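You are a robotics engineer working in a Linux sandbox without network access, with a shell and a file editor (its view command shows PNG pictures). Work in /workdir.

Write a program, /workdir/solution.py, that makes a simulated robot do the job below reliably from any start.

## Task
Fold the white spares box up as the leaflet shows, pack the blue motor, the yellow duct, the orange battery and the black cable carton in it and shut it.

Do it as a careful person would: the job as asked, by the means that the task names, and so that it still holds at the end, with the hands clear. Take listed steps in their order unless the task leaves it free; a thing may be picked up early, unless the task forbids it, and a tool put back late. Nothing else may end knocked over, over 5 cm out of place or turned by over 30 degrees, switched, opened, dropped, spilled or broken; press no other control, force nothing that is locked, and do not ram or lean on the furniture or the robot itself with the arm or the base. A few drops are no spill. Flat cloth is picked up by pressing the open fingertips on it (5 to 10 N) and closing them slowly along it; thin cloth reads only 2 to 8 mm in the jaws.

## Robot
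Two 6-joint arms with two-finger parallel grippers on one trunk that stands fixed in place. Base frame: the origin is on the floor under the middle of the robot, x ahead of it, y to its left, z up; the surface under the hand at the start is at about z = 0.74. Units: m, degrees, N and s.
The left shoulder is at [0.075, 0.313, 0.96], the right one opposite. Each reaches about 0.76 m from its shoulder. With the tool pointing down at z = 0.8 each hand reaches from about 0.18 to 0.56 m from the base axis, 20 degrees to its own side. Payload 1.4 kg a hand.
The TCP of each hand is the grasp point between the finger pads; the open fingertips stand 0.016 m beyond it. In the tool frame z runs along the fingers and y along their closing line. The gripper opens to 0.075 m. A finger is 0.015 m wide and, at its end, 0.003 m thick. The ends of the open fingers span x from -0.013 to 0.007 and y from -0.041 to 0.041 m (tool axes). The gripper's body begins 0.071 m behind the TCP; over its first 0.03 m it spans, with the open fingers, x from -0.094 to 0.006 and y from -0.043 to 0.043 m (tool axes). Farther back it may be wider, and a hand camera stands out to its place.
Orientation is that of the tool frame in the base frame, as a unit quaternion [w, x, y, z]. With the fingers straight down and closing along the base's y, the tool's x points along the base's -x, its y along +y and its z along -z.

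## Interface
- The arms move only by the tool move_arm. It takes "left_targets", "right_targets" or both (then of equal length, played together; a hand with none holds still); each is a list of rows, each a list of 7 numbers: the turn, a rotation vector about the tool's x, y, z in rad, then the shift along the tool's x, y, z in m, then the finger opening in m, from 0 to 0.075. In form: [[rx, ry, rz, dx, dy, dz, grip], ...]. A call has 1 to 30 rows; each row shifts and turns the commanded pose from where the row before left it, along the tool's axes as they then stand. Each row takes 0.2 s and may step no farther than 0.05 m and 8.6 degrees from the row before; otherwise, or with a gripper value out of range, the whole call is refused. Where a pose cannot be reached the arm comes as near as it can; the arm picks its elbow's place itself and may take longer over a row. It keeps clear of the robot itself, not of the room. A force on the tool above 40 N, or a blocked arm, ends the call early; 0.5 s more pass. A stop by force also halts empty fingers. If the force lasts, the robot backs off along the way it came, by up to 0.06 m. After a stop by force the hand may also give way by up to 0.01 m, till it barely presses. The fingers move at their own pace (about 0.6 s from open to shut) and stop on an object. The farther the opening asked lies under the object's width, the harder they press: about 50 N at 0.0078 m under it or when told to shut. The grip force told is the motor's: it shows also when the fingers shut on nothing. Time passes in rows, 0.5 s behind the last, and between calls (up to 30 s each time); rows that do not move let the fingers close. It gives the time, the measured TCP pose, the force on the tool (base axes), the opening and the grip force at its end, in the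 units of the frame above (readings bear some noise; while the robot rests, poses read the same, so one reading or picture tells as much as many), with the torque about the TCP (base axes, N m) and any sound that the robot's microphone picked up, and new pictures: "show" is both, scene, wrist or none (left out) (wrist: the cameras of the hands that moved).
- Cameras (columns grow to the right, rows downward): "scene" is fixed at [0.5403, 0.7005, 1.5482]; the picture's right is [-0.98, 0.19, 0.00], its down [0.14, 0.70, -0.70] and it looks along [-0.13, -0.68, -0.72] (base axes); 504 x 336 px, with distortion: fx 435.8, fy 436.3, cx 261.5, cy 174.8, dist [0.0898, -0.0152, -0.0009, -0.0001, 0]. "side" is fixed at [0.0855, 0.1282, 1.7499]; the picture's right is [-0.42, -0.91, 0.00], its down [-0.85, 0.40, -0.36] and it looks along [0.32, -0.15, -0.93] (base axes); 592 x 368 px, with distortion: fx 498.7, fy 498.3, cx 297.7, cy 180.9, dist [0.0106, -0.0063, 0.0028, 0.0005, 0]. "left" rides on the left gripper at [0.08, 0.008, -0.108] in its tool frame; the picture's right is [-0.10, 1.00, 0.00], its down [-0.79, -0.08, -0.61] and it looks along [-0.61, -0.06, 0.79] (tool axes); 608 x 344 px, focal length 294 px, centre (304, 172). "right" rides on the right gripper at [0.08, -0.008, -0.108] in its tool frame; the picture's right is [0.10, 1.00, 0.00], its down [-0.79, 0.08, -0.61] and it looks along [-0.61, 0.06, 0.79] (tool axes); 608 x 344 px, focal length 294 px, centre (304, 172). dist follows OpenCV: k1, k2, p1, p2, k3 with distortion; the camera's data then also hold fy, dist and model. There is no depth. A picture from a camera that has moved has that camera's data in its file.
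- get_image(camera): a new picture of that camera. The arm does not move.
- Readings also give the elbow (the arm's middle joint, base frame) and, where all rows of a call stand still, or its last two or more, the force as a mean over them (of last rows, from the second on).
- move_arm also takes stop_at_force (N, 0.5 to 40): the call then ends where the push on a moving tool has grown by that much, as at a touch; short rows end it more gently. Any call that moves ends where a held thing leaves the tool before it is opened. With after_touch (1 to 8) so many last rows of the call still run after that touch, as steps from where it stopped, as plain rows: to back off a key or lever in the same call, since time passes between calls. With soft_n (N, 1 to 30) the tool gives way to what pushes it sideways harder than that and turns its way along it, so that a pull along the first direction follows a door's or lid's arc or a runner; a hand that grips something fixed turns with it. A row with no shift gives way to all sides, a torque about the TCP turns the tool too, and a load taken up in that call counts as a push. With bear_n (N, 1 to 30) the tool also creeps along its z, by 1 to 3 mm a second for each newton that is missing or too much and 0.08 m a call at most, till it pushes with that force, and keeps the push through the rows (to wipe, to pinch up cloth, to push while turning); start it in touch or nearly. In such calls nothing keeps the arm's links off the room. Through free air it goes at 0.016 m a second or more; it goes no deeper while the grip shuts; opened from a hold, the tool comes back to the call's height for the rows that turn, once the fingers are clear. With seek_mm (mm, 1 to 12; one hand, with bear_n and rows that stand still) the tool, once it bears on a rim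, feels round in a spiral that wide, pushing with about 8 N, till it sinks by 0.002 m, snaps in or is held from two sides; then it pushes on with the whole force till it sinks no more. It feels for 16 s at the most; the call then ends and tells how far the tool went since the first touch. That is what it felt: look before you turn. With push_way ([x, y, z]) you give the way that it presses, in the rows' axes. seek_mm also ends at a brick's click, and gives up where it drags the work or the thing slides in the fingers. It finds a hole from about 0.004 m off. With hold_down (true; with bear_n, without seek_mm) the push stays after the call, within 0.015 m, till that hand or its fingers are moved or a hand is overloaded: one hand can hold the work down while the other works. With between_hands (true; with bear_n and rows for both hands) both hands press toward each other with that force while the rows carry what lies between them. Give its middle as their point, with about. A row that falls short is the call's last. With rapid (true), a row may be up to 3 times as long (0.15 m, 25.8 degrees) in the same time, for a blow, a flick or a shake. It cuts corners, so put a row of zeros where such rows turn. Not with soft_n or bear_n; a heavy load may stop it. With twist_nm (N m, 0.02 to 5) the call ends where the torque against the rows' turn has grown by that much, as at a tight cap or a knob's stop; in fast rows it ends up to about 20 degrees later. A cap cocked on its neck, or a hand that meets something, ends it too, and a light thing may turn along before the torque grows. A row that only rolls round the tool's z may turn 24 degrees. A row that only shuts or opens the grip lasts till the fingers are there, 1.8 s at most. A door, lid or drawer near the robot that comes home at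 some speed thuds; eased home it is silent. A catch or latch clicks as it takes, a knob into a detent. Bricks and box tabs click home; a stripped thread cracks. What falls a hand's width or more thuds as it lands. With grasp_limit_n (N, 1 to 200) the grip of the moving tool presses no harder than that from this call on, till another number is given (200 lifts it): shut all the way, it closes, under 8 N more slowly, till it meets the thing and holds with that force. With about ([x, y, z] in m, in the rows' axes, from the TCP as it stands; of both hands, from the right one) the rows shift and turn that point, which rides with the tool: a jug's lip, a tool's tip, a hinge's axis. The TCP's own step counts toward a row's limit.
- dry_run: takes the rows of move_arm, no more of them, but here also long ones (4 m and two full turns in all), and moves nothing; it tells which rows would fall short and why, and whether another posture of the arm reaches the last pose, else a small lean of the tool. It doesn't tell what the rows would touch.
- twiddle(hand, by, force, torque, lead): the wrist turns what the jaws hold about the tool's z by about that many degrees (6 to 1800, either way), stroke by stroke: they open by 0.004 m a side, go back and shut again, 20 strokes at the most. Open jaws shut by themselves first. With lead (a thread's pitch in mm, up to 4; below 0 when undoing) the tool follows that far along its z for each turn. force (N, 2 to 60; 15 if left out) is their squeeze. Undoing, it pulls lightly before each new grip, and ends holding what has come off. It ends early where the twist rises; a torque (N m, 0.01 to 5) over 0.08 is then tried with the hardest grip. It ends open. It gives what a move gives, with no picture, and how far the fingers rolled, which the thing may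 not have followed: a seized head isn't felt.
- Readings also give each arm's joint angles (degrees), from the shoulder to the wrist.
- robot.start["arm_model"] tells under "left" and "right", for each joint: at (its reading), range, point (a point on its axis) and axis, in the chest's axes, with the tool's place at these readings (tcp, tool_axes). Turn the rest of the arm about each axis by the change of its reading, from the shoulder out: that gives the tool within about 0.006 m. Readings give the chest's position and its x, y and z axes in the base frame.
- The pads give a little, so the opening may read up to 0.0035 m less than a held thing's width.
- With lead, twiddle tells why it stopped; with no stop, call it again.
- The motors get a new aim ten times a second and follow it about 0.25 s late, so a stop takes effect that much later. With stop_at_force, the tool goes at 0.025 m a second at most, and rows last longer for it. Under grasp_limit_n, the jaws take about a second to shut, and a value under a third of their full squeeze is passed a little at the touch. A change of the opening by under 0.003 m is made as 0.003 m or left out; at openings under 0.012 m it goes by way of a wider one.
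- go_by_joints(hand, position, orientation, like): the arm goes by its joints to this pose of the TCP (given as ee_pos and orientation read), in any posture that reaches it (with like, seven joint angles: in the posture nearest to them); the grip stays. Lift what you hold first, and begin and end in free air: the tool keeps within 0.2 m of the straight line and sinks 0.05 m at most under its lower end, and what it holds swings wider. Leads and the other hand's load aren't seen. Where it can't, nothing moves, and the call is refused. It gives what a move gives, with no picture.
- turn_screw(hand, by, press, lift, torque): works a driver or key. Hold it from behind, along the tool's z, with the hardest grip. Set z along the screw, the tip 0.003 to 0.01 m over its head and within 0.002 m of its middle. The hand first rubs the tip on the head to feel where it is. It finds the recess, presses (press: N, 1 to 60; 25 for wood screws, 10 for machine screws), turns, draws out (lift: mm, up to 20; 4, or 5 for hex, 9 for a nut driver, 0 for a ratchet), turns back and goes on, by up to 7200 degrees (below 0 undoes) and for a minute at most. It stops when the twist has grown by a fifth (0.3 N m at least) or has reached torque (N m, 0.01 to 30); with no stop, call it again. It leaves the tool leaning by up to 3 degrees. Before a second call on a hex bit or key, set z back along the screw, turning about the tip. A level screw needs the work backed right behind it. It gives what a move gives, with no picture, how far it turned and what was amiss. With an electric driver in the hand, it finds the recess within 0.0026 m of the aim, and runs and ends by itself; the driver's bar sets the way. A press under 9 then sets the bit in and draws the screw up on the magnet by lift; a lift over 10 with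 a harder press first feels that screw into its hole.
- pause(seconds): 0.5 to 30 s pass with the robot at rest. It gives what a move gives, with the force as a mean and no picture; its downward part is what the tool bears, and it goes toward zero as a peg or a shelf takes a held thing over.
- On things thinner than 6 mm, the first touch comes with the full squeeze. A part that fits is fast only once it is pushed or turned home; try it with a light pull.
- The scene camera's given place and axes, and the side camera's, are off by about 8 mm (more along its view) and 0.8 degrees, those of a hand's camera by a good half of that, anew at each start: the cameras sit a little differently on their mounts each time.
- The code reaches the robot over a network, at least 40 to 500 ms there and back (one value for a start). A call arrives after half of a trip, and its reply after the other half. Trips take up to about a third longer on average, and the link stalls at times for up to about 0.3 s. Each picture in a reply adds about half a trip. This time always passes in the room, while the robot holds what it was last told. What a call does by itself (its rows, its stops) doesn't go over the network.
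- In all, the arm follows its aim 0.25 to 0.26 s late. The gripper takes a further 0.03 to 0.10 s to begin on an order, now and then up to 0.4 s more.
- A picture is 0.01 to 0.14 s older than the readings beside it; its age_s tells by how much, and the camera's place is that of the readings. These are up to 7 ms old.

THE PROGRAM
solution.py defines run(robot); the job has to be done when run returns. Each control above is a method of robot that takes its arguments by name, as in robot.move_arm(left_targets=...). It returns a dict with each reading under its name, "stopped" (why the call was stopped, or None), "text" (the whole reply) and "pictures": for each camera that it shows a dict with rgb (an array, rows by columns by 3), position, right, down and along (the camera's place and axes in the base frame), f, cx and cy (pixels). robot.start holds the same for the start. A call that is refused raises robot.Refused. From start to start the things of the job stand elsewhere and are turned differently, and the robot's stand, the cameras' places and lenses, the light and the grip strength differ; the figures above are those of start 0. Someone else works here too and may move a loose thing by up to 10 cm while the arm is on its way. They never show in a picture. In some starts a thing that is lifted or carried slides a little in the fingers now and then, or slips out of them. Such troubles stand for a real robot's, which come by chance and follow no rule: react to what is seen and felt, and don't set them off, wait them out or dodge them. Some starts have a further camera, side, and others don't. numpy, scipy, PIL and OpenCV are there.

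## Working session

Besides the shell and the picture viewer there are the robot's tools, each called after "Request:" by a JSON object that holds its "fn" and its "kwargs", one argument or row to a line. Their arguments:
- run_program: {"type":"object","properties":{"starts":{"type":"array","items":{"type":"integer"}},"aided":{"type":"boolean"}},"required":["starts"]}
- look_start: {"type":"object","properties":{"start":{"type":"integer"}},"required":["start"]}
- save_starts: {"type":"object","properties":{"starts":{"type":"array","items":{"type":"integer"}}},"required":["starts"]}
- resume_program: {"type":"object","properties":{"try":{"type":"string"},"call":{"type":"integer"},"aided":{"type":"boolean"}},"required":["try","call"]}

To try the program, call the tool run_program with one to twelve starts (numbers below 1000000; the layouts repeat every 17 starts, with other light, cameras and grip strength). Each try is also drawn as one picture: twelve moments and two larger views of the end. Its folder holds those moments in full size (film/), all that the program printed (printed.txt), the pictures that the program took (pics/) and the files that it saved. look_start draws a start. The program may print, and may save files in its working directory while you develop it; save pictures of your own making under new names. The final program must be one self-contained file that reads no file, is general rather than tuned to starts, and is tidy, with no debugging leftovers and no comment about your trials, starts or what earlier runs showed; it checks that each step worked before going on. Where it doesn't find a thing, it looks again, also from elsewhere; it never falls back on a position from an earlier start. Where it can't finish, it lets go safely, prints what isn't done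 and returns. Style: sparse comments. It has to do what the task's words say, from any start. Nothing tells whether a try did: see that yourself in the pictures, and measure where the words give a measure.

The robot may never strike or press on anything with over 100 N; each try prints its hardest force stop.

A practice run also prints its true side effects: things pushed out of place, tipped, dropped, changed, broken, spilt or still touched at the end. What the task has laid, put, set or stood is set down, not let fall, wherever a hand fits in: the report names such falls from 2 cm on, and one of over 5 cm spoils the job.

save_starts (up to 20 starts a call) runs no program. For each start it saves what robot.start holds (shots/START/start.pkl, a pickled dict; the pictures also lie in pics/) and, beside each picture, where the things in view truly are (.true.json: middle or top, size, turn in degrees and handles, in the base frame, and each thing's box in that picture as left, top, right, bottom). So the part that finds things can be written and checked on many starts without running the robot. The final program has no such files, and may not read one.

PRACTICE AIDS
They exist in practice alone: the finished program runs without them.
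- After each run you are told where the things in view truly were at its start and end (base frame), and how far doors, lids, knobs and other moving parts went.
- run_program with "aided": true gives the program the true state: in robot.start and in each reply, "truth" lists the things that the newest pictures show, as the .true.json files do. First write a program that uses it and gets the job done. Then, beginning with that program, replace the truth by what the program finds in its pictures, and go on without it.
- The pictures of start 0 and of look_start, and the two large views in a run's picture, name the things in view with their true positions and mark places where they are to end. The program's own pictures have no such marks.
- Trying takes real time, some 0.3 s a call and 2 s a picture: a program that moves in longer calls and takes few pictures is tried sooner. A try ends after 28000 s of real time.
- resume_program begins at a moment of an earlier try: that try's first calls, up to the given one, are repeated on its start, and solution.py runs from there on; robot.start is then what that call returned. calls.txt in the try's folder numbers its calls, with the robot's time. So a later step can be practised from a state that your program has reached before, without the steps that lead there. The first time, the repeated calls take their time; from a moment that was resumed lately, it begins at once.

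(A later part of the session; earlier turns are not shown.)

```bash
cd /workdir && cat src/a_kin.py src/b_rig.py
```

```text
"""Folds the spares box, packs it and shuts it. Lengths are in mm, angles in degrees, forces in N."""
import re
from collections import namedtuple
from contextlib import suppress
from copy import copy
from functools import partial

import cv2
import numpy as np
from scipy.ndimage import map_coordinates
from scipy.optimize import least_squares, minimize
from scipy.signal import find_peaks
from scipy.spatial.transform import Rotation

X, Y, Z = np.eye(3)
TABLE = 740.0


class Trouble(Exception):
    pass


class Cramped(Trouble):
    pass


# ---- frames ----

def frame(R=None, p=(0, 0, 0)):
    T = np.eye(4)
    T[:3, 3] = p
    if R is not None:
        T[:3, :3] = R
    return T


def shift(*p):
    return frame(p=np.ravel(p))


def turn(axis, angle, about=(0, 0, 0)):
    x, y, z = np.asarray(axis, float) * np.radians(angle)
    a = np.sqrt(x * x + y * y + z * z) + 1e-12
    K = np.array([[0, -z, y], [z, 0, -x], [-y, x, 0]]) / a
    R = np.eye(3) + np.sin(a) * K + (1 - np.cos(a)) * K @ K
    return frame(R, about - R @ about)


def inv(T):
    return frame(T[:3, :3].T, -T[:3, :3].T @ T[:3, 3])


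def at(T, points):
    return np.asarray(points, float) @ T[:3, :3].T + T[:3, 3]


def spin(T):
    return Rotation.from_matrix(T[:3, :3]).as_rotvec(degrees=True)


def nudge(v):
    return shift(v[:3]) @ turn(v[3:6], 1)


def blend(A, B, t):
    return frame((A @ turn(spin(inv(A) @ B), t))[:3, :3], A[:3, 3] + t * (B[:3, 3] - A[:3, 3]))


def unit(v):
    return np.asarray(v, float) / (np.linalg.norm(v) + 1e-12)


def heading(v):
    return np.degrees(np.arctan2(v[1], v[0]))


def wrap(angle, period=360):
    return (angle + period / 2) % period - period / 2


def cos(angle):
    return np.cos(np.radians(angle))


def sin(angle):
    return np.sin(np.radians(angle))


def tool(p, yaw=0, lean=0, roll=0):
    """A tool pose; with all angles 0 the fingers point down and close along y."""
    return shift(p) @ turn(Z, yaw) @ turn(X, roll) @ turn(Y, 180 - lean)


# ---- the arms ----

LIMITS = np.array([[-148, 173], [-88, 118], [18, 175], [-88, 88], [2, 178], [-118, 118.]])
STIFFNESS = np.radians([80e3, 80e3, 80e3, 10e3, 10e3, 10e3])
STICK = np.array([0.46, 0.85, 0.62, 0.42, 0.42, 0.4])
BACKLASH = np.array([0.17, 0, 0, 0, 0, 0])
SHOULDER = np.array([60., -300, 960])
UPPER, FORE, FORE_BEND = 264, np.hypot(60, 245), heading([245, 60])
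WRIST_TO_TCP = np.array([44, 0, 166.4])
TCP_TO_TIP = np.array([-3., 0, 16])
JOINTS = [(SHOULDER, Z), ((20, 0, 0), Y), ((0, 0, UPPER), Y), ((-60, 0, 245), Y), ((0, 0, 74), X), ((0, 0, 0), Z)]
ZERO = np.array([0, 0, 0, 0, 90, 0])


def links(side, q):
    """The frames of the six joints and of the TCP; side is 1 for the left arm and -1 for the right."""
    frames = [np.eye(4)]
    for (offset, axis), angle in zip(JOINTS, q - ZERO):
        frames.append(frames[-1] @ shift(offset) @ turn(axis, angle))
    frames.append(frames[-1] @ shift(WRIST_TO_TCP))
    mirror = np.diag([1., -side, 1, 1])
    return [mirror @ T @ mirror for T in frames[1:]]


def solve(side, T):
    """Joint angles for a pose of the TCP; out of reach, the elbow is straight."""
    mirror = np.diag([1., -side, 1, 1])
    T = mirror @ T @ mirror
    w = at(T, -WRIST_TO_TCP) - SHOULDER
    M = turn(Z, -heading(w)) @ T
    pitch = heading([M[2, 2], M[0, 2]]) % 360
    out, up = np.hypot(w[0], w[1]) - 20 - 74 * sin(pitch), w[2] - 74 * cos(pitch)
    bend = np.degrees(np.arccos(np.clip((out ** 2 + up ** 2 - UPPER ** 2 - FORE ** 2) / (2 * UPPER * FORE), -1, 1)))
    lift = heading([up, out]) - heading([UPPER + FORE * cos(bend), FORE * sin(bend)])
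    return np.array([heading(w), lift, bend + FORE_BEND, pitch - lift - bend - FORE_BEND,
                     np.degrees(np.arccos(np.clip(M[1, 2], -1, 1))), heading([M[1, 1], M[1, 0]])])


def droop(q):
    """How far the wrist hangs off what its motors tell."""
    return np.array([0, 0, 0, sin(q[1:4].sum()), 1.05 * cos(q[4]), 0])


def margin(q):
    return min((q - LIMITS[:, 0]).min(), (LIMITS[:, 1] - q).min())


def jacobian(side, q):
    frames = links(side, q)
    tip = at(frames[-1], TCP_TO_TIP)
    axes = np.array([T[:3, :3] @ (axis * [-side, 1, -side]) for T, (_, axis) in zip(frames, JOINTS)])
    arms = tip - np.array([T[:3, 3] for T in frames[:6]])
    return np.c_[np.cross(axes, arms), axes].T


FINGER = np.array([(x, r, z, r) for z, r, xs in ((12, 4, (-5, 2)), (2, 4, (-18, -8, 2)), (-12, 7, (-29, -15, -1)),
                                                 (-28, 10, (-41, -22, -4)), (-48, 14, (-66, -37, -8))) for x in xs], float)
PALM = np.array([(x, y, -75, 17) for x in (-78, -55, -33, -10) for y in (-32, -11, 11, 32)], float)
WRIST = np.array([(-44, 0, z, 33) for z in (-110, -140, -170, -205)], float)
CAMERA = np.array([(20, 0, -105, 9), (40, 0, -105, 9), (60, 0, -105, 9), (83, 0, -115, 19)], float)
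PLATE = np.array([(x, y, z, 0) for x in (-150, 158) for y in (-420, 420) for z in (860, 890)], float)


def body(frames, gap):
    """The arm as clusters of balls (x, y, z, radius): two fingers, palm, wrist, camera, forearm and upper arm."""
    finger = FINGER + [0, gap / 2, 0, 0]
    parts = [np.c_[at(frames[-1], balls[:, :3]), balls[:, 3]] for balls in (finger, finger * [1, -1, 1, 1], PALM, WRIST, CAMERA)]
    parts[3] = np.r_[parts[3], [(*at(frames[3], (-62, 0, 70)), 36)]]
    return parts + [np.c_[np.linspace(frames[i][:3, 3], frames[i + 1][:3, 3], 6), np.linspace(*radii, 6)]
                    for i, radii in ((2, (62, 42)), (1, (55, 55)))]

Way = namedtuple('Way', 'pose grip force torque', defaults=(None, np.zeros(3), np.zeros(3)))


def as_way(way):
    return way if isinstance(way, Way) else Way(way)


def up(way, height, grip=None):
    way = as_way(way)
    return Way(shift(0, 0, height) @ way.pose, way.grip if grip is None else grip)


def play(force):
    """How far the readings run ahead of a loaded fingertip."""
    return np.array([2.2, 2.2, 0.7]) * force / np.hypot(np.linalg.norm(force), 2.5) + np.array([0.28, 0.28, 0.1]) * force


class Hand:
    """One arm. Its poses are those of the point between the fingertips, as it truly lies."""

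    def __init__(self, name, reading):
        self.name = name
        self.side = 1 if name == 'left' else -1
        self.shoulder = SHOULDER * [1, -self.side, 1]
        self.aim = None
        self.read(reading)
        self.mount = inv(links(self.side, self.q)[-1] @ shift(TCP_TO_TIP)) @ lens(reading['pictures'][name])
        self.correct(np.zeros(18))
        self.load = np.zeros((0, 4))
        self.grip = min(self.gap, 75)
        self.rest()

    def read(self, reading):
        w, *xyz = reading[self.name + '_orientation']
        R = Rotation.from_quat([*xyz, w]).as_matrix()
        self.q = self.motors = solve(self.side, frame(R, 1000 * np.array(reading[self.name + '_ee_pos'])))
        if self.aim is not None:
            self.q = self.motors - BACKLASH * np.tanh((self.aim - self.motors) / 0.12)
        self.gap = 1000 * reading[self.name + '_finger_gap']
        self.force = np.array(reading[self.name + '_force'])

    def correct(self, errors):
        """Takes in the joints' offsets and how far the arm's foot and the camera lie off their places."""
        self.offsets = errors[:6] + (0.3, 1.3, 0, 0, 0.3, 0)
        self.foot = shift(self.shoulder) @ nudge(errors[6:12] + (0, 0, 0, 0, -1.1, 0)) @ shift(-self.shoulder)
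        self.camera = self.mount @ nudge(errors[12:])

    def rest(self):
        self.aim = self.motors.copy()
        self.goal = Way(self.pose(), self.grip)

    def pose(self, q=None):
        q = self.q if q is None else q
        return self.foot @ links(self.side, q + self.offsets + droop(q))[-1] @ shift(TCP_TO_TIP)

    def eye(self, q=None):
        return self.pose(q) @ self.camera

    def body(self, q=None, gap=None):
        q = self.q if q is None else q
        return body([self.foot @ T for T in links(self.side, q + self.offsets + droop(q))], self.gap if gap is None else gap)

    def joints(self, pose):
        q = solve(self.side, inv(self.foot) @ pose @ shift(-TCP_TO_TIP)) - self.offsets
        return q - droop(q - droop(q))

    def slack(self, way):
        q = self.joints(way.pose)
        return min(margin(q), margin(q + self.bias(way, q)) + 2) if way.force.any() else margin(q)

    def nearest(self, pose):
        """Joint angles that come near a pose, be it in reach or not."""
        for lean in range(0, 45, 3):
            along = np.cross(pose[:3, 3] - self.shoulder, Z)
            q = self.joints(turn(unit(along), lean, pose[:3, 3]) @ pose)
            if q[2] > LIMITS[2, 0] + 4 and q[3] < LIMITS[3, 1] - 2:
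                break
        return np.clip(q, LIMITS[:, 0] + 1.5, LIMITS[:, 1] - 1.5)

    def bias(self, way, q):
        """How far the soft joints' aims must lie off q to press as the way asks."""
        J = jacobian(self.side, q)
        return J.T @ np.r_[way.force, way.torque] / STIFFNESS + np.degrees(np.linalg.solve(J, np.r_[play(way.force), 0, 0, 0]))

    def touch(self, point=(0, 0, 0)):
        """Where a point of the fingertips lies under the present load."""
        return at(self.pose(), point) - play(self.push())

    def push(self):
        """The force that the fingertips put on the world, from how far the joints have given way."""
        J = jacobian(self.side, self.q)[:3].T / (STIFFNESS * STICK)[:, None]
        return np.linalg.lstsq(J, (self.aim - self.q) / STICK, rcond=None)[0]

    def lead(self, ways):
        """Joint aims that run ahead of the ways by what the joints' friction holds back."""
        last = self.joints(self.goal.pose)
        ahead = np.clip(self.aim - last - self.bias(self.goal, last), -1.5 * STICK, 1.5 * STICK)
        aims = []
        for way in ways:
            q = self.joints(way.pose)
            ahead += np.clip(np.abs(q - last) / 0.25, 0, 1) * (np.sign(q - last) * STICK - ahead)
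            aims.append(q + ahead + self.bias(way, q))
            last = q
        return aims

    def trimmed(self):
        """The joint aim that should take out the present error in free air."""
        error = self.joints(self.goal.pose) - self.q
        sign = np.sign(error)
        ahead = sign * np.clip(sign * (self.aim - self.q), 0.8 * STICK, 2.5 * STICK)
        return np.where(np.abs(error) > 0.08, self.q + error + ahead, self.aim)

    def step(self, aim):
        return inv(links(self.side, self.aim)[-1]) @ links(self.side, aim)[-1]

    def row(self, aim, grip):
        aim = np.clip(aim, LIMITS[:, 0] + 0.1, LIMITS[:, 1] - 0.1)
        step, self.aim, self.grip = self.step(aim), aim, grip
        return [round(float(v), 7) for v in (*np.radians(spin(step)), *step[:3, 3] / 1000, np.clip(grip, 0, 75) / 1000)]


class Rig:
    """The robot, with what it knows of the room, the box and the parts."""

    def __init__(self, robot):
        self.robot = robot
        self.left, self.right = self.hands = [Hand(name, robot.start) for name in ('left', 'right')]
        self.eyes = {name: lens(picture) for name, picture in robot.start['pictures'].items() if name not in ('left', 'right')}
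        self.room = self.box = None
        self.parts, self.packed, self.held = {}, {}, None
        self.stage, self.tidy = 0, False
        self.doubt, self.fixed, self.heard = (), (), ''
        self.rehearsing, self.ease, self.swept = False, 1, []

    def other(self, hand):
        return self.left if hand is self.right else self.right

    def facing(self, crease):
        """The hand on whose side a panel lies."""
        return self.left if crease[1, 1] > 0 else self.right

    def take(self, reply):
        for hand in self.hands:
            hand.read(reply)
        self.heard += ' '.join(re.findall(r'heard.*', reply['text']))
        self.reply = reply
        debug(self)
        return reply

    def pause(self, seconds):
        if not self.rehearsing:
            self.take(self.robot.pause(seconds=seconds))

    def view(self, name, picture=None):
        picture = picture or self.robot.get_image(camera=name)['pictures'][name]
        hand = next((h for h in self.hands if h.name == name), None)
        view = View(name, picture, hand.eye() if hand else self.eyes[name])
        view.hand, view.q = hand, hand and hand.q
        view.arms = [(h, h.q, h.gap) for h in self.hands]
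        view.hide()
        return view

    def send(self, steps, jolts=0, **options):
        """Plays steps of {hand: (joint aim, grip)}. A stop drops both hands' aims; after a jolt they are taken up again."""
        while steps:
            moving = list(steps[0])
            rows, sent = {h: [] for h in moving}, [{h: (h.aim, h.grip) for h in self.hands}]
            while steps and len(sent) <= 30 and list(steps[0]) == moving:
                gone = [h.step(steps[0][h][0]) for h in moving]
                parts = 1 + int(max(max(np.linalg.norm(T[:3, 3]) / 48, np.linalg.norm(spin(T)) / 8.3) for T in gone))
                step = steps.pop(0) if parts == 1 else {h: (h.aim + (q - h.aim) / parts, g) for h, (q, g) in steps[0].items()}
                for h in moving:
                    rows[h].append(h.row(*step[h]))
                sent.append(sent[-1] | step)
            try:
                reply = self.take(self.robot.move_arm(**{h.name + '_targets': rows[h] for h in moving}, show='none', **options))
            except self.robot.Refused as refusal:
                for h in moving:
                    h.aim, h.grip = sent[0][h]
                raise Trouble(str(refusal))
            if reply['stopped'] or 'short by' in reply['text']:
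                row = re.search(r'row (\d+)', reply['stopped'] or '')
                if not (row and jolts):
                    for hand in self.hands if reply['stopped'] else moving:
                        hand.rest()
                    raise Trouble(reply['stopped'] or 'the arm fell short')
                jolts -= 1
                for hand in self.hands:
                    hand.aim = hand.motors
                row = int(row[1])
                steps = [{h: (h.aim + t * (q - h.aim), g) for h, (q, g) in sent[row - 1].items()}
                         for t in np.linspace(0, 1, 11)[1:]] + sent[row:] + steps

    def move(self, paths, speed=120):
        """Plays ways for one hand or, in step, for both."""
        ways = {h: [h.goal] for h in paths}
        for step in zip(*paths.values()):
            ends, count = dict(zip(paths, map(as_way, step))), 1
            for h, b in ends.items():
                a = ways[h][-1]
                b = ends[h] = b._replace(grip=a.grip if b.grip is None else b.grip)
                gone = inv(a.pose) @ b.pose
                far = np.linalg.norm(gone[:3, 3]) + 2.5 * np.linalg.norm(b.force - a.force)
                count = max(count, far / (0.2 * speed), abs(b.grip - a.grip) / max(0.2 * speed, 12),
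                            np.linalg.norm(spin(gone)) / min(7, 0.12 * speed))
            count = int(np.ceil(count / (6 if self.rehearsing else 1) - 0.05))
            for h, b in ends.items():
                a = ways[h][-1]
                ways[h] += [Way(blend(a.pose, b.pose, t), *(u + t * (v - u) for u, v in zip(a[1:], b[1:])))
                            for t in np.arange(1, count + 1) / count]
        for h, path in ways.items():
            self.need(min(map(h.slack, path[1:])) / 5, f'the {h.name} hand cannot reach so far')
        if self.rehearsing:
            for step in list(zip(*ways.values()))[1:]:
                self.imagine(dict(zip(paths, step)))
        else:
            aims = [zip(h.lead(path[1:]), [way.grip for way in path[1:]]) for h, path in ways.items()]
            pressing = any(way.force.any() or way.torque.any() for path in ways.values() for way in path)
            self.send([dict(zip(paths, step)) for step in zip(*aims)], jolts=3 if pressing else 0)
        for h in paths:
            h.goal = ways[h][-1]

    def settle(self, *hands, within=1.5):
        for _ in range(0 if self.rehearsing else 4):
            off = [h for h in hands if np.linalg.norm((h.pose() - h.goal.pose)[:3, 3]) > within]
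            if off:
                self.send([{h: (h.trimmed(), h.grip) for h in off}])

    def squeeze(self, hand, grip, limit=200):
        if not self.rehearsing:
            self.send([{hand: (hand.aim, grip)}], jolts=3, grasp_limit_n=limit)
        hand.goal = hand.goal._replace(grip=grip)

    def clearance(self, postures, working=False):
        """The least room round hands in these (joint angles, opening); working fingers may touch the box and the table."""
        bodies = {h: np.vstack(h.body(*postures.get(h, ()))[:6]) for h in self.hands}
        a, b = bodies.values()
        gaps = [(np.linalg.norm(a[:, None, :3] - b[:, :3], axis=2) - a[:, 3:] - b[:, 3]).min() + 8]
        for h in postures:
            balls = np.r_[np.c_[at(h.pose(postures[h][0]), h.load[:, :3]), h.load[:, 3]], bodies[h]]
            gaps.append(self.room_round(balls))
            balls = balls[len(h.load) + 2 * len(FINGER):] if working else balls
            heights = balls[:, 2] - TABLE - (0 if self.room else 70)
            if self.box:
                heights = np.minimum(heights, self.box.distance(balls[:, :3], self.doubt if working else ()))
            gaps.append((heights - balls[:, 3]).min())
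        return min(gaps)

    def room_round(self, balls):
        points = balls[:, :3]
        apart = [np.linalg.norm(np.maximum(PLATE[0, :3] - points, points - PLATE[-1, :3]).clip(0), axis=1)]
        apart += [thing.distance(points) for name, thing in [('', self.room), *self.parts.items()] if thing and name != self.held]
        if self.rehearsing:
            self.swept = [*self.swept, balls[balls[:, 2] - balls[:, 3] < TABLE + 40]]
        return (np.min(apart, axis=0) - balls[:, 3]).min()

    def need(self, ease, what):
        """Ease is 1 for ample room and 0 for none; a rehearsal asks for some to spare."""
        self.ease = min(self.ease, ease)
        if ease < (0.2 if self.rehearsing else 0):
            raise Trouble(what)

    def expect(self, fact, what):
        if not (fact or self.rehearsing):
            raise Trouble(what)

    def imagine(self, ways):
        for h, way in ways.items():
            h.q = h.aim = h.joints(way.pose)
            h.gap = way.grip
            self.need(way.pose[2, 3] > TABLE + 6 or self.room.bears(way.pose[:3, 3]), 'a finger would miss the table')
        self.need(self.clearance({h: (h.q, h.gap) for h in ways}, working=True) / 15, 'an arm would come too near something')

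    def rehearse(self, skill, *how):
        """Goes through a skill in thought only; gives its ease and what it would sweep over."""
        kept = [(thing, copy(vars(thing))) for thing in (self, *self.hands)]
        self.rehearsing, self.ease, self.swept = True, 1, []
        self.parts, self.packed = copy(self.parts), copy(self.packed)
        try:
            skill(self, *how)
            return self.ease, self.swept
        except Trouble as trouble:
            WHY.append(str(trouble))
            return 0, self.swept
        finally:
            for thing, state in kept:
                vars(thing).update(state)

    def choose(self, skill, ways):
        """The first way in which a skill would go with ease, else the easiest, else None."""
        best, most, wanted = None, 0, 0.85
        for how in ways:
            ease = self.rehearse(skill, *how)[0]
            if ease > most:
                best, most = how, ease
            wanted -= 0.05 if ease else 0.005 * bool(most)
            if most >= wanted:
                break
        return best

    def do(self, skill, ways=((),)):
        how = self.choose(skill, ways)
        if how is None:
            raise Trouble(f'there is no room to {skill.__name__.replace("_", " ")}')
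        skill(self, *how)

    def route(self, ends, height):
        """Joint angles and openings that take the hands up to a height, over and down to their ends, if all is clear."""
        corners = {}
        for h, end in ends.items():
            high = [h.nearest(up(T, TABLE + height - T[2, 3]).pose) if T[2, 3] < TABLE + height else h.joints(T)
                    for T in (h.goal.pose, end.pose)]
            grips = 2 * [h.goal.grip] + 2 * [h.goal.grip if end.grip is None else end.grip]
            corners[h] = np.c_[[h.joints(h.goal.pose), *high, h.joints(end.pose)], grips]
        path = [{h: c[0] for h, c in corners.items()}]
        for leg in range(3):
            gone = [inv(h.pose(c[leg, :6])) @ h.pose(c[leg + 1, :6]) for h, c in corners.items()]
            count = max(max(np.linalg.norm(T[:3, 3]) / 40, np.linalg.norm(spin(T)) / 6.3) for T in gone)
            count = 2 * int(np.ceil(count - 0.02) + (leg == 1))
            path += [{h: c[leg] + (c[leg + 1] - c[leg]) * (i + 1) / count for h, c in corners.items()} for i in range(count)]
        room = lambda i: self.clearance({h: (v[:6], v[6]) for h, v in path[i].items()})
        first, last = room(0), room(-1)
        for i in np.random.default_rng(0).permutation(len(path)):
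            if room(i) < min(12, first - 2 + 3 * i, last - 2 + 3 * (len(path) - 1 - i)):
                return None
        return {h: [Way(h.pose(step[h][:6]), step[h][6]) for step in path[2::2]] for h in ends}

    def travel(self, ends):
        """Takes hands through free air."""
        ends = {h: as_way(end) for h, end in ends.items()}
        for h, end in ends.items():
            self.need(h.slack(end) / 5, f'the {h.name} hand cannot reach so far')
        if self.rehearsing:
            self.imagine({h: end._replace(grip=h.goal.grip if end.grip is None else end.grip) for h, end in ends.items()})
            for h, end in ends.items():
                h.goal = Way(end.pose, h.gap)
            return
        for height in (0, 66, 80, 100, 130, 160, 200, 240, 280):
            route = self.route(ends, height)
            if route:
                return self.move(route, 240)
        if len(ends) == 1:
            raise Trouble('there is no free way for the hand')
        for h in sorted(ends, key=lambda h: h.side * (h.goal.pose - ends[h].pose)[1, 3]):
            self.travel({h: ends[h]})
```

```bash
cd /workdir && cat src/c_box.py src/d_eye.py src/e_room.py
```

```text
# ---- the box: x runs along the front wall, y toward the lid, z up from the table ----

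CARD = 3.0
Panel = namedtuple('Panel', 'parent hinge out outline')


def whole(half):
    return half + [(-x, y) for x, y in half[::-1]]


def sided(name, parent, hinge, out, outline):
    return {word + name: Panel(parent.format(word), (s * hinge[0], hinge[1]), (s * out[0], out[1]),
                               [(s * x, y) for x, y in outline][::s]) for word, s in (('left ', -1), ('right ', 1))}


PANELS = {
    'base': Panel(None, (0, 0), (0, 0), whole([(101.5, -59.2), (101.5, 59.1)])),
    **sided('side', 'base', (101.5, 0), (1, 0), [(101.5, -56), (143, -56), (143, 56), (101.5, 56)]),
    **sided('front ear', '{}side', (122, -56), (0, -1), [(104.5, -56), (104.5, -109), (131, -109), (141, -90), (141, -56)]),
    **sided('back ear', '{}side', (122, 56), (0, 1), [(141, 56), (141, 83), (130.5, 103), (105, 103), (105, 56)]),
    'front wall': Panel('base', (0, -59.2), (0, -1), whole([(103, -100.1), (103, -59.2)])),
    'wall top': Panel('front wall', (0, -100.1), (0, -1), whole([(98, -106.9), (98.5, -100.1)])),
    'inner wall': Panel('wall top', (0, -106.9), (0, -1),
                        whole([(38.5, -146), (40.5, -149.5), (71, -149.5), (73, -146), (96, -146), (98, -106.9)])),
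    'back wall': Panel('base', (0, 59.1), (0, 1), whole([(102, 59.1), (102, 100.2)])),
    'lid': Panel('back wall', (0, 100.2), (0, 1), whole([(97, 100.2), (97, 208.3)])),
    **sided('wing', 'lid', (97, 154), (1, 0), [(97, 106.5), (103, 108), (110, 112.5), (119.5, 123), (130, 142), (130, 188), (97, 202)]),
    'flap': Panel('lid', (0, 208.3), (0, 1), whole([(91.5, 208.3), (80, 240.5)])),
}


NAMES = list(PANELS)
SIDES, WINGS = ['left side', 'right side'], ['left wing', 'right wing']
FRONT_EARS, BACK_EARS = ['left front ear', 'right front ear'], ['left back ear', 'right back ear']
FRONT, TOP = ['front wall', 'wall top', 'inner wall'], ['back wall', 'lid', 'flap']


def flat_map():
    """Which panel lies at each half millimetre of the flat blank."""
    cells = np.full((1000, 1000), -1, np.int16)
    for k, panel in enumerate(PANELS.values()):
        cv2.fillPoly(cells, [np.int32(np.round(2 * np.array(panel.outline) + 500))], k)
    return cells


FLAT = flat_map()


def panel_at(points):
    cells = np.clip(np.nan_to_num(2 * points[..., :2] + 500.5), 0, 999).astype(int)
    return FLAT[cells[..., 1], cells[..., 0]]


def rims():
    """Points round every panel, with their panel and their outward normal."""
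    rows = []
    for k, panel in enumerate(PANELS.values()):
        corners = np.c_[panel.outline, np.zeros(len(panel.outline))]
        sense = np.sign(np.cross(corners, np.roll(corners, -1, 0))[:, 2].sum())
        for a, b in zip(corners, np.roll(corners, -1, 0)):
            count = int(np.linalg.norm(b - a) / 5)
            rows += [(k, a + (b - a) * (i + 0.5) / count, sense * np.cross(unit(b - a), Z)) for i in range(count)]
    return map(np.array, zip(*rows))


RIM_PANEL, RIM, RIM_OUT = rims()
RIM_CUT = panel_at(RIM + 0.8 * RIM_OUT) < 0
EXTENT = np.array([(np.min(p.outline, 0), np.max(p.outline, 0)) for p in PANELS.values()])


class Box:
    def __init__(self, pose, angles=()):
        self.pose = pose
        self.angles = {name: 0.0 for name in NAMES[1:]} | dict(angles)
        sheets = {'base': pose}
        for name, angle in self.angles.items():
            parent, hinge, (x, y), _ = PANELS[name]
            sheets[name] = sheets[parent] @ turn((y, -x, 0), angle, (*hinge, CARD / 2))
        self.sheets = np.array(list(sheets.values()))

    def bent(self, angles):
        return Box(self.pose, self.angles | angles)

    def moved(self, pose):
        return Box(pose, self.angles)

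    def crease(self, name):
        """A panel's frame in the middle of its crease: x along the crease, y out along the panel, z to its inner face."""
        _, hinge, (x, y), _ = PANELS[name]
        return self.sheets[NAMES.index(name)] @ frame(np.array([[y, x, 0], [-x, y, 0], [0, 0, 1]]), (*hinge, CARD / 2))

    def hinge(self, name):
        """The same, were the panel not bent."""
        return self.crease(name) @ turn(X, -self.angles[name])

    def placed(self, panels, points):
        """Where points of the flat blank lie now."""
        return np.einsum('nij,nj->ni', self.sheets[panels, :3, :3], points) + self.sheets[panels, :3, 3]

    def local(self, points):
        """The points as each panel sees them, in the frame of the flat blank."""
        return (np.atleast_2d(points) - self.sheets[:, None, :3, 3]) @ self.sheets[:, :3, :3]

    def hits(self, eye, points):
        """For each panel and point: at which share of the way the line of sight meets the panel."""
        start, end = self.local(eye), self.local(points)
        share = (CARD * (start[..., 2] > 0) - start[..., 2]) / (end[..., 2] - start[..., 2] + 1e-9)
        met = panel_at(start + share[..., None] * (end - start)) == np.arange(len(NAMES))[:, None]
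        return np.where(met & (share > 0), share, np.inf)

    def distance(self, points, without=()):
        local = self.local(points)
        beside = np.maximum(EXTENT[:, :1] - local[..., :2], local[..., :2] - EXTENT[:, 1:]).clip(0)
        squares = (beside ** 2).sum(2) + (local[..., 2] - CARD / 2) ** 2
        return np.sqrt(squares[[name not in without for name in NAMES]].min(0)) - CARD / 2

    def rim(self):
        return self.placed(RIM_PANEL, RIM)


def spot(x, y, yaw=0):
    return shift(x, y, TABLE) @ turn(Z, yaw)


def where(pose):
    return np.array([*pose[:2, 3], heading(pose[:3, 0])])


# ---- seeing ----

CELL = 4
GRID = np.stack([*np.meshgrid(np.arange(80, 920, CELL), np.arange(-620, 620, CELL), indexing='ij')], -1)


def cell(points):
    """Row and column of the table's grid under the points."""
    index = np.round((np.asarray(points)[..., :2] - GRID[0, 0]) / CELL).astype(int)
    return tuple(np.moveaxis(np.clip(index, 0, np.array(GRID.shape[:2]) - 1), -1, 0))


def lens(picture):
    return frame(np.array([picture[k] for k in ('right', 'down', 'along')]).T, 1000 * np.array(picture['position']))


class View:
    """One picture; eye is the pose of its camera."""

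    def __init__(self, name, picture, eye):
        self.name, self.picture, self.eye = name, picture, eye
        self.rgb = np.asarray(picture['rgb'], np.float32)
        self.white = self.rgb.min(2)
        self.focal = np.array([picture['f'], picture.get('fy', picture['f'])])
        self.hidden = np.zeros(self.white.shape, np.float32)

    def pixels(self, points, eye=None):
        x, y, z = np.moveaxis(at(inv(self.eye if eye is None else eye), points), -1, 0)
        x, y = x / np.maximum(z, 1e-3), y / np.maximum(z, 1e-3)
        k1, k2, p1, p2, k3 = self.picture.get('dist', np.zeros(5))
        r = np.minimum(x * x + y * y, 1.2)
        gain = 1 + r * (k1 + r * (k2 + r * k3)) + 2 * (p1 * y + p2 * x)
        uv = np.stack([x * gain + p2 * r, y * gain + p1 * r], -1) * self.focal + [self.picture['cx'], self.picture['cy']]
        return np.where(z[..., None] > 15, uv.clip(-9e3, 9e3) - 0.5, -1e4)

    def hide(self, more=()):
        """Masks the robot and more clusters of balls."""
        self.hidden[:] = 0
        for balls in [part for hand, q, gap in self.arms for part in hand.body(q, gap)[:2 if hand is self.hand else 7]] + [PLATE, *more]:
            uv = self.pixels(balls[:, None, :3] + (1.1 * balls[:, None, 3:] + 3) * AROUND).reshape(-1, 2)
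            if (uv[:, 0] > -1e4).sum() > 2:
                cv2.fillConvexPoly(self.hidden, cv2.convexHull(np.int32(uv[uv[:, 0] > -1e4])), 1)

    def sample(self, image, uv):
        return map_coordinates(image, [uv[..., 1], uv[..., 0]], order=1, cval=np.nan)

    def open(self, uv):
        return self.sample(self.hidden, uv) == 0

    def from_above(self, height=0):
        """The picture laid on the table's grid, with NaN where it shows nothing of it."""
        uv = np.float32(self.pixels(np.dstack([GRID, np.full(GRID.shape[:2], TABLE + height)])))
        return np.where(self.open(uv)[..., None], cv2.remap(self.rgb, uv, None, cv2.INTER_LINEAR), np.nan)


AROUND = np.array([unit(np.array(v) - 1) for v in np.ndindex(3, 3, 3)])
Edges = namedtuple('Edges', 'panels points uv normals')


def edges(view, box):
    """Where the picture should step from white card to a cut edge or to the table."""
    eye = view.eye[:3, 3]
    upper = (box.local(eye)[RIM_PANEL, 0, 2] > CARD / 2)[:, None]
    near, far = RIM + CARD * Z * upper, RIM + CARD * Z * ~upper
    points = box.placed(RIM_PANEL, near)
    ray = points - eye
    reach = np.linalg.norm(ray, axis=1)
    across = np.cross(box.placed(RIM_PANEL, near + np.cross(Z, RIM_OUT)) - points, ray)
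    across *= np.sign((across * (box.placed(RIM_PANEL, near + RIM_OUT) - points)).sum(1))[:, None]
    across *= (reach / view.focal[0] / (np.linalg.norm(across, axis=1) + 1e-9))[:, None]
    strip = ((box.placed(RIM_PANEL, far) - points) * across).sum(1) / ((across ** 2).sum(1) + 1e-9)
    inner, outer = (box.hits(eye, points + across * s[:, None]) for s in (np.full(len(RIM), -1.5), strip.clip(0) + 1.5))
    others = np.where(np.arange(len(NAMES))[:, None] == RIM_PANEL, np.inf, np.minimum(inner, outer))
    free = others.min(0) > 1 - 5 / reach
    inner, outer, dark = np.isfinite(inner.min(0)), np.isfinite(outer.min(0)), RIM_CUT & (strip > 0.9)
    first, second = free & inner & (dark | ~outer), free & dark & outer
    panels, flat = np.r_[RIM_PANEL[first], RIM_PANEL[second]], np.r_[near[first], far[second]]
    points, along = box.placed(panels, flat), np.cross(Z, np.r_[RIM_OUT[first], RIM_OUT[second]])
    uv = view.pixels(points)
    normals = (view.pixels(box.placed(panels, flat + along)) - uv)[:, ::-1] * [1, -1]
    normals *= np.sign((normals * (view.pixels(points + np.r_[across[first], -across[second]]) - uv)).sum(1))[:, None]
    normals /= np.linalg.norm(normals, axis=1)[:, None] + 1e-9
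    seen = view.open(uv + 3 * normals) & view.open(uv - 3 * normals) & normals.any(1)
    return Edges(panels[seen], flat[seen], uv[seen], normals[seen])


def steps(view, found, radius):
    """The fall in brightness across each edge, at offsets up to radius, and these offsets."""
    offsets = np.arange(-radius - 1, radius + 1.1, 0.5)
    line = view.sample(view.white, found.uv[:, None] + offsets[:, None] * found.normals[:, None])
    inside, outside = line[:, :-4], line[:, 4:]
    lit = np.clip(3 * inside / np.nanmax(np.c_[line, np.ones(len(line))], 1)[:, None] - 1.4, 0, 1)
    return np.nan_to_num(lit * (inside - outside) / (inside + 20)), offsets[2:-2]


def support(view, box, radius=1.5):
    """How well the picture bears out each edge, from -1 to 1."""
    found = edges(view, box)
    return found.panels, np.clip(steps(view, found, radius)[0].max(1, initial=0) / 0.1 - 1, -1, 1)


def match(view, box, radius):
    """The edges, moved to where the picture has them."""
    found = edges(view, box)
    fall, offsets = steps(view, found, radius + 1)
    best = offsets[(fall * (1 - 0.5 * np.abs(offsets) / (radius + 2))).argmax(1)][:, None]
    peak = np.where(np.abs(offsets - best) < 1.6, fall, 0)
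    weight = (peak - 0.4 * peak.max(1)[:, None]).clip(0) + 1e-9
    moved = found._replace(uv=found.uv + found.normals * ((weight @ offsets) / weight.sum(1))[:, None])
    return Edges(*(column[peak.max(1) > 0.08] for column in moved))


def refine(views, model, x, sigma, radii, extra=tuple):
    """Fits x, which is expected within sigma of zero; model(x) gives the box and the cameras' poses."""
    for radius in radii:
        box, eyes = model(x)
        for view, eye in zip(views, eyes):
            view.eye = eye
        found = [match(view, box, radius) for view in views]

        def misses(x):
            box, eyes = model(x)
            return np.concatenate([((view.pixels(box.placed(e.panels, e.points), eye) - e.uv) * e.normals).sum(1)
                                   for view, eye, e in zip(views, eyes, found)] + [extra(), x / sigma])

        miss = misses(x)
        J = np.array([(misses(x + 0.01 * row) - miss) / 0.01 for row in np.diag(sigma)]).T
        count, step, weight = sum(len(e.uv) for e in found), np.zeros(len(x)), np.ones(len(miss))
        for slack in radius * np.array([1, 0.6, 0.4, 0.3, 0.25, 0.25]):
            weight[:count] = 0.3 / (1 + ((miss + J @ step)[:count] / slack) ** 2) / max(slack, 0.6) ** 2
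            information = J.T @ (J * weight[:, None])
            step = -np.linalg.solve(information, J.T @ (weight * miss))
        x = x + step * sigma
    for view, eye in zip(views, model(x)[1]):
        view.eye = eye
    return x, sigma * np.sqrt(np.diag(np.linalg.inv(information)))


def search(views, box, yaws):
    """For each turn the place where the box fits the pictures best, the likeliest first."""
    maps, rough = [], []
    for view in views:
        white = view.from_above(CARD).min(2)
        table, card = np.nanpercentile(white[30:140, 80:240], [35, 93])
        maps.append(np.float32(np.nan_to_num(np.clip(4 * (white - table) / (card - table + 1) - 1.6, -1, 1))))
    for yaw in yaws:
        turned, score = box.moved(spot(*box.pose[:2, 3], yaw)), 0
        for view, white in zip(views, maps):
            rim, eye, shape = turned.rim(), view.eye[:3, 3], np.zeros((161, 161), np.float32)
            rim = eye + (rim - eye) * (eye[2] - TABLE - CARD) / (eye[2] - rim[:, 2:])
            for k in range(len(NAMES)):
                corners = (rim[RIM_PANEL == k, :2] - box.pose[:2, 3])[:, ::-1] / CELL + 80
                cv2.fillConvexPoly(shape, cv2.convexHull(np.int32(corners.round())), 1)
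            halo = cv2.dilate(shape, np.ones((9, 9))) - shape
            score = score + cv2.filter2D(white, -1, shape / shape.sum() - halo / halo.sum(), borderType=cv2.BORDER_CONSTANT)
        score = np.where((np.abs(GRID - (400, 0)) < (230, 280)).all(2), score, -9)
        rough.append((score.max(), *GRID.reshape(-1, 2)[score.argmax()], yaw))
    return [box.moved(spot(*place)) for _, *place in sorted(rough, reverse=True)]


# ---- the table and what stands on it ----

FLOOR = np.dstack([GRID, np.full(GRID.shape[:2], TABLE)])


def middle_of(values, axis):
    return np.ma.median(np.ma.masked_invalid(values), axis).filled(np.nan)


def apart_from(thing):
    return thing.distance(FLOOR.reshape(-1, 3)).reshape(GRID.shape[:2])


def table_edge(lines, places):
    """The innermost place at which the pictures change colour along a whole line."""
    steps = np.log(lines[:, 2:] / lines[:, :-2])
    step = np.where(np.isfinite(steps[..., 0]).sum(2) > 30, np.abs(middle_of(steps, 2)).sum(2), np.nan)
    step = np.nan_to_num(middle_of(step, 0))
    return places[max(find_peaks(step, prominence=0.15)[0], default=-1) + 1]


class Room:
    def __init__(self, views, box, parts=()):
        for view in views:
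            view.hide([part.balls() for part in parts])
        blank = apart_from(box)
        maps = np.array([view.from_above() + 8 for view in views])
        names = np.array([view.name for view in views])
        self.greys = {name: middle_of(maps[names == name][:, np.abs(blank - 35) < 25].reshape(-1, 3), 0) for name in set(names)}
        maps /= np.array([self.greys[name] for name in names])[:, None, None]
        maps[:, blank < 8] = np.nan
        self.near = table_edge(maps[:, 10:80, 85:255], GRID[10:80, 0, 0])
        self.right = table_edge(maps[:, 45:130, 10:105].swapaxes(1, 2), GRID[0, 10:105, 1])
        plain = (np.abs(np.log(maps.mean(3)) + 0.1) < 0.4) & (maps.max(3) < 1.13 * maps.min(3))
        seen = np.isfinite(maps[..., 0])
        self.bare = np.any([cv2.erode(np.uint8(p | ~s), np.ones((3, 3))) & s for p, s in zip(plain, seen)], 0) | (blank < 14)
        for part in parts:
            self.bare |= apart_from(part) < 16
        filled = ~self.bare & (seen.any(0) | (GRID[..., 0] > 560)) & self.bears(FLOOR)
        filled = cv2.morphologyEx(np.uint8(filled), cv2.MORPH_OPEN, np.ones((3, 3)))
        filled |= np.maximum.accumulate(cv2.morphologyEx(filled, cv2.MORPH_OPEN, np.ones((1, 55))) & (GRID[..., 0] > 480), 0)
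        self.apart = CELL * (cv2.distanceTransform(1 - filled, cv2.DIST_L2, 5) - cv2.distanceTransform(filled, cv2.DIST_L2, 5))

    def bears(self, points, spare=8):
        return (points[..., 0] > self.near + spare) & (points[..., 1] > self.right + spare)

    def distance(self, points):
        """Things are taken to be steep hills on their footprints."""
        beside, height = self.apart[cell(points)], points[:, 2] - TABLE
        return np.max([beside, (1.8 * beside + height - 20) / 2.06, height - 280], 0)


Kind = namedtuple('Kind', 'size layers tint berth')  # layers: height and inset; tint: log of red and blue over green
KINDS = {'black cable carton': Kind((68, 28, 18), [(0, 0), (18, 0)], None, (17, 6, 90)),
         'orange battery': Kind((68, 20, 20), [(0, 4), (4, 0.5), (16, 0.5), (20, 4)], (0.8, -0.8), (-20, 6, 90)),
         'yellow duct': Kind((48, 48, 26), [(0, -2), (2, -2), (26, 2)], (0.2, -1.3), (66, 2, 0)),
         'blue motor': Kind((50, 50, 28), [(0, 0), (28, 0)], (-0.55, 0.45), (-65, 2, 0))}


class Part:
    """A thing to pack; its frame lies under its middle, x along its length."""

    def __init__(self, name, pose):
        self.name, self.pose = name, pose
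        self.size = np.array(KINDS[name].size, float)
        self.round = self.size[0] == self.size[1]

    def points(self):
        angles = np.arange(0, 360, 15)
        ring = np.c_[cos(angles), sin(angles)] if self.round else np.array([(-1, -1), (-1, 1), (1, -1), (1, 1)])
        return at(self.pose, np.vstack([np.c_[ring * (self.size[:2] / 2 - inset), np.full(len(ring), z)]
                                        for z, inset in KINDS[self.name].layers]))

    def balls(self):
        length, width, height = self.size
        points = [(x * (length - width) / 2, 0, height / 2) for x in (-1, 0, 1)]
        return np.c_[at(self.pose, points), np.full(3, width / 2 + 2)]

    def distance(self, points):
        local = np.abs(at(inv(self.pose), points) - Z * self.size / 2)
        if self.round:
            local[:, 0], local[:, 1] = np.hypot(local[:, 0], local[:, 1]), 0
        return np.linalg.norm((local - self.size / 2).clip(0), axis=1)


def tinted(view, grey, name):
    """How much each pixel has the part's colour, from 0 to 1, or NaN where the robot is."""
    rgb = (view.rgb + 8) / grey
    hue, tint = np.log(rgb[..., ::2] / rgb[..., 1:2]), KINDS[name].tint
    if tint is None:
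        share = ((0.78 - rgb.max(2)) / 0.28).clip(0, 1) * (2 - 7 * np.linalg.norm(hue, axis=2)).clip(0, 1)
    else:
        along, across = np.moveaxis(hue @ np.array([tint, (-tint[1], tint[0])]).T / np.dot(tint, tint), 2, 0)
        share = (2 * along - 0.3).clip(0, 1) * (2 - 4.5 * np.abs(across) / (np.abs(along) + 0.05)).clip(0, 1)
    size = int(np.clip(5 * view.focal[0] / (view.eye[2, 3] - TABLE), 2, 8)) * 2 + 1
    share = cv2.morphologyEx(cv2.medianBlur(np.float32(share), 3), cv2.MORPH_CLOSE, np.ones((size, size)))
    return np.where(view.hidden > 0, np.nan, share)


def likeness(views, images, part, reach):
    """How sharply the part's colour ends at its outline, from 0 to 1."""
    points, total, weight = part.points(), 0, 1e-3
    for view, image in zip(views, images):
        uv = view.pixels(points)
        scale = view.focal[0] / np.linalg.norm(points.mean(0) - view.eye[:3, 3])
        ring = cv2.convexHull(np.float32(uv))[:, 0]
        if len(ring) > 2 and uv.min() > -500:
            ring = np.r_[ring, ring[:1]]
            length = np.r_[0, np.cumsum(np.linalg.norm(np.diff(ring, axis=0), axis=1))]
            ring = np.array([np.interp(np.linspace(0, length[-1], 49), length, column) for column in ring.T]).T
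            normals = np.diff(ring, axis=0)[:, ::-1] * [1, -1] * 48 / length[-1]
            offsets = max(reach * scale, 1.5) * np.array([-1, -0.4, 0.4, 1])
            fall = view.sample(image, (ring[1:] + ring[:-1])[:, None] / 2 + offsets[:, None] * normals[:, None]) @ [1, 1, -1, -1]
            total += scale * np.nansum(fall) / 96
            weight += scale * (0.9 * np.isfinite(fall).mean() + 0.1 * np.isfinite(fall).any())
    return total / weight


def find_part(rig, views, name):
    """The part as the pictures show it, or None; it is sought where it was, then all over the table."""
    images = [tinted(view, rig.room.greys[view.name], name) for view in views]

    def fitted(x, y, yaw, floor):
        part = lambda v: Part(name, shift(0, 0, floor) @ spot(*v))
        v = np.array([x, y, yaw], float)
        for reach in (7, 2.5):
            v = minimize(lambda v: -likeness(views, images, part(v), reach), v, method='Nelder-Mead',
                         options=dict(initial_simplex=v + reach * np.r_[np.eye(3), [np.zeros(3)]], xatol=0.3, fatol=0.01)).x
        return likeness(views, images, part(v), 4), part(v)

    found = []
    if name in rig.parts:
        found.append(fitted(*where(rig.parts[name].pose), rig.parts[name].pose[2, 3] - TABLE))
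    if not found or found[0][0] < 0.5:
        shares = np.array([view.sample(image, view.pixels(FLOOR + 12 * Z)) for view, image in zip(views, images)])
        votes = np.float32(np.nansum(shares, 0) / (np.isfinite(shares).sum(0) + 0.5))
        round_it = FLOOR[:25, :25].reshape(-1, 3)
        stencils = [Part(name, spot(*GRID[12, 12], yaw)).distance(round_it).reshape(25, 25) for yaw in range(0, 180, 15)]
        fits = np.array([cv2.filter2D(votes, -1, (d < 1) / (d < 1).sum() - (np.abs(d - 10) < 5) / (np.abs(d - 10) < 5).sum()) for d in stencils])
        fits *= rig.room.bears(FLOOR, 0) & (GRID[..., 0] < 760) & (np.abs(GRID[..., 1]) < 520)
        for other in rig.parts.values():
            fits *= (other.name == name) | (apart_from(other) > 3)
        for _ in range(3):
            k, *index = np.unravel_index(fits.argmax(), fits.shape)
            found.append(fitted(*GRID[tuple(index)], 15 * k, 0))
            fits *= np.linalg.norm(GRID - GRID[tuple(index)], axis=2) > 50
            if found[-1][0] > 0.48:
                break
    score, part = max(found, key=lambda pair: pair[0])
    SCORES[name] = [round(s, 2) for s, _ in found]
    return part if score > 0.35 else None
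```

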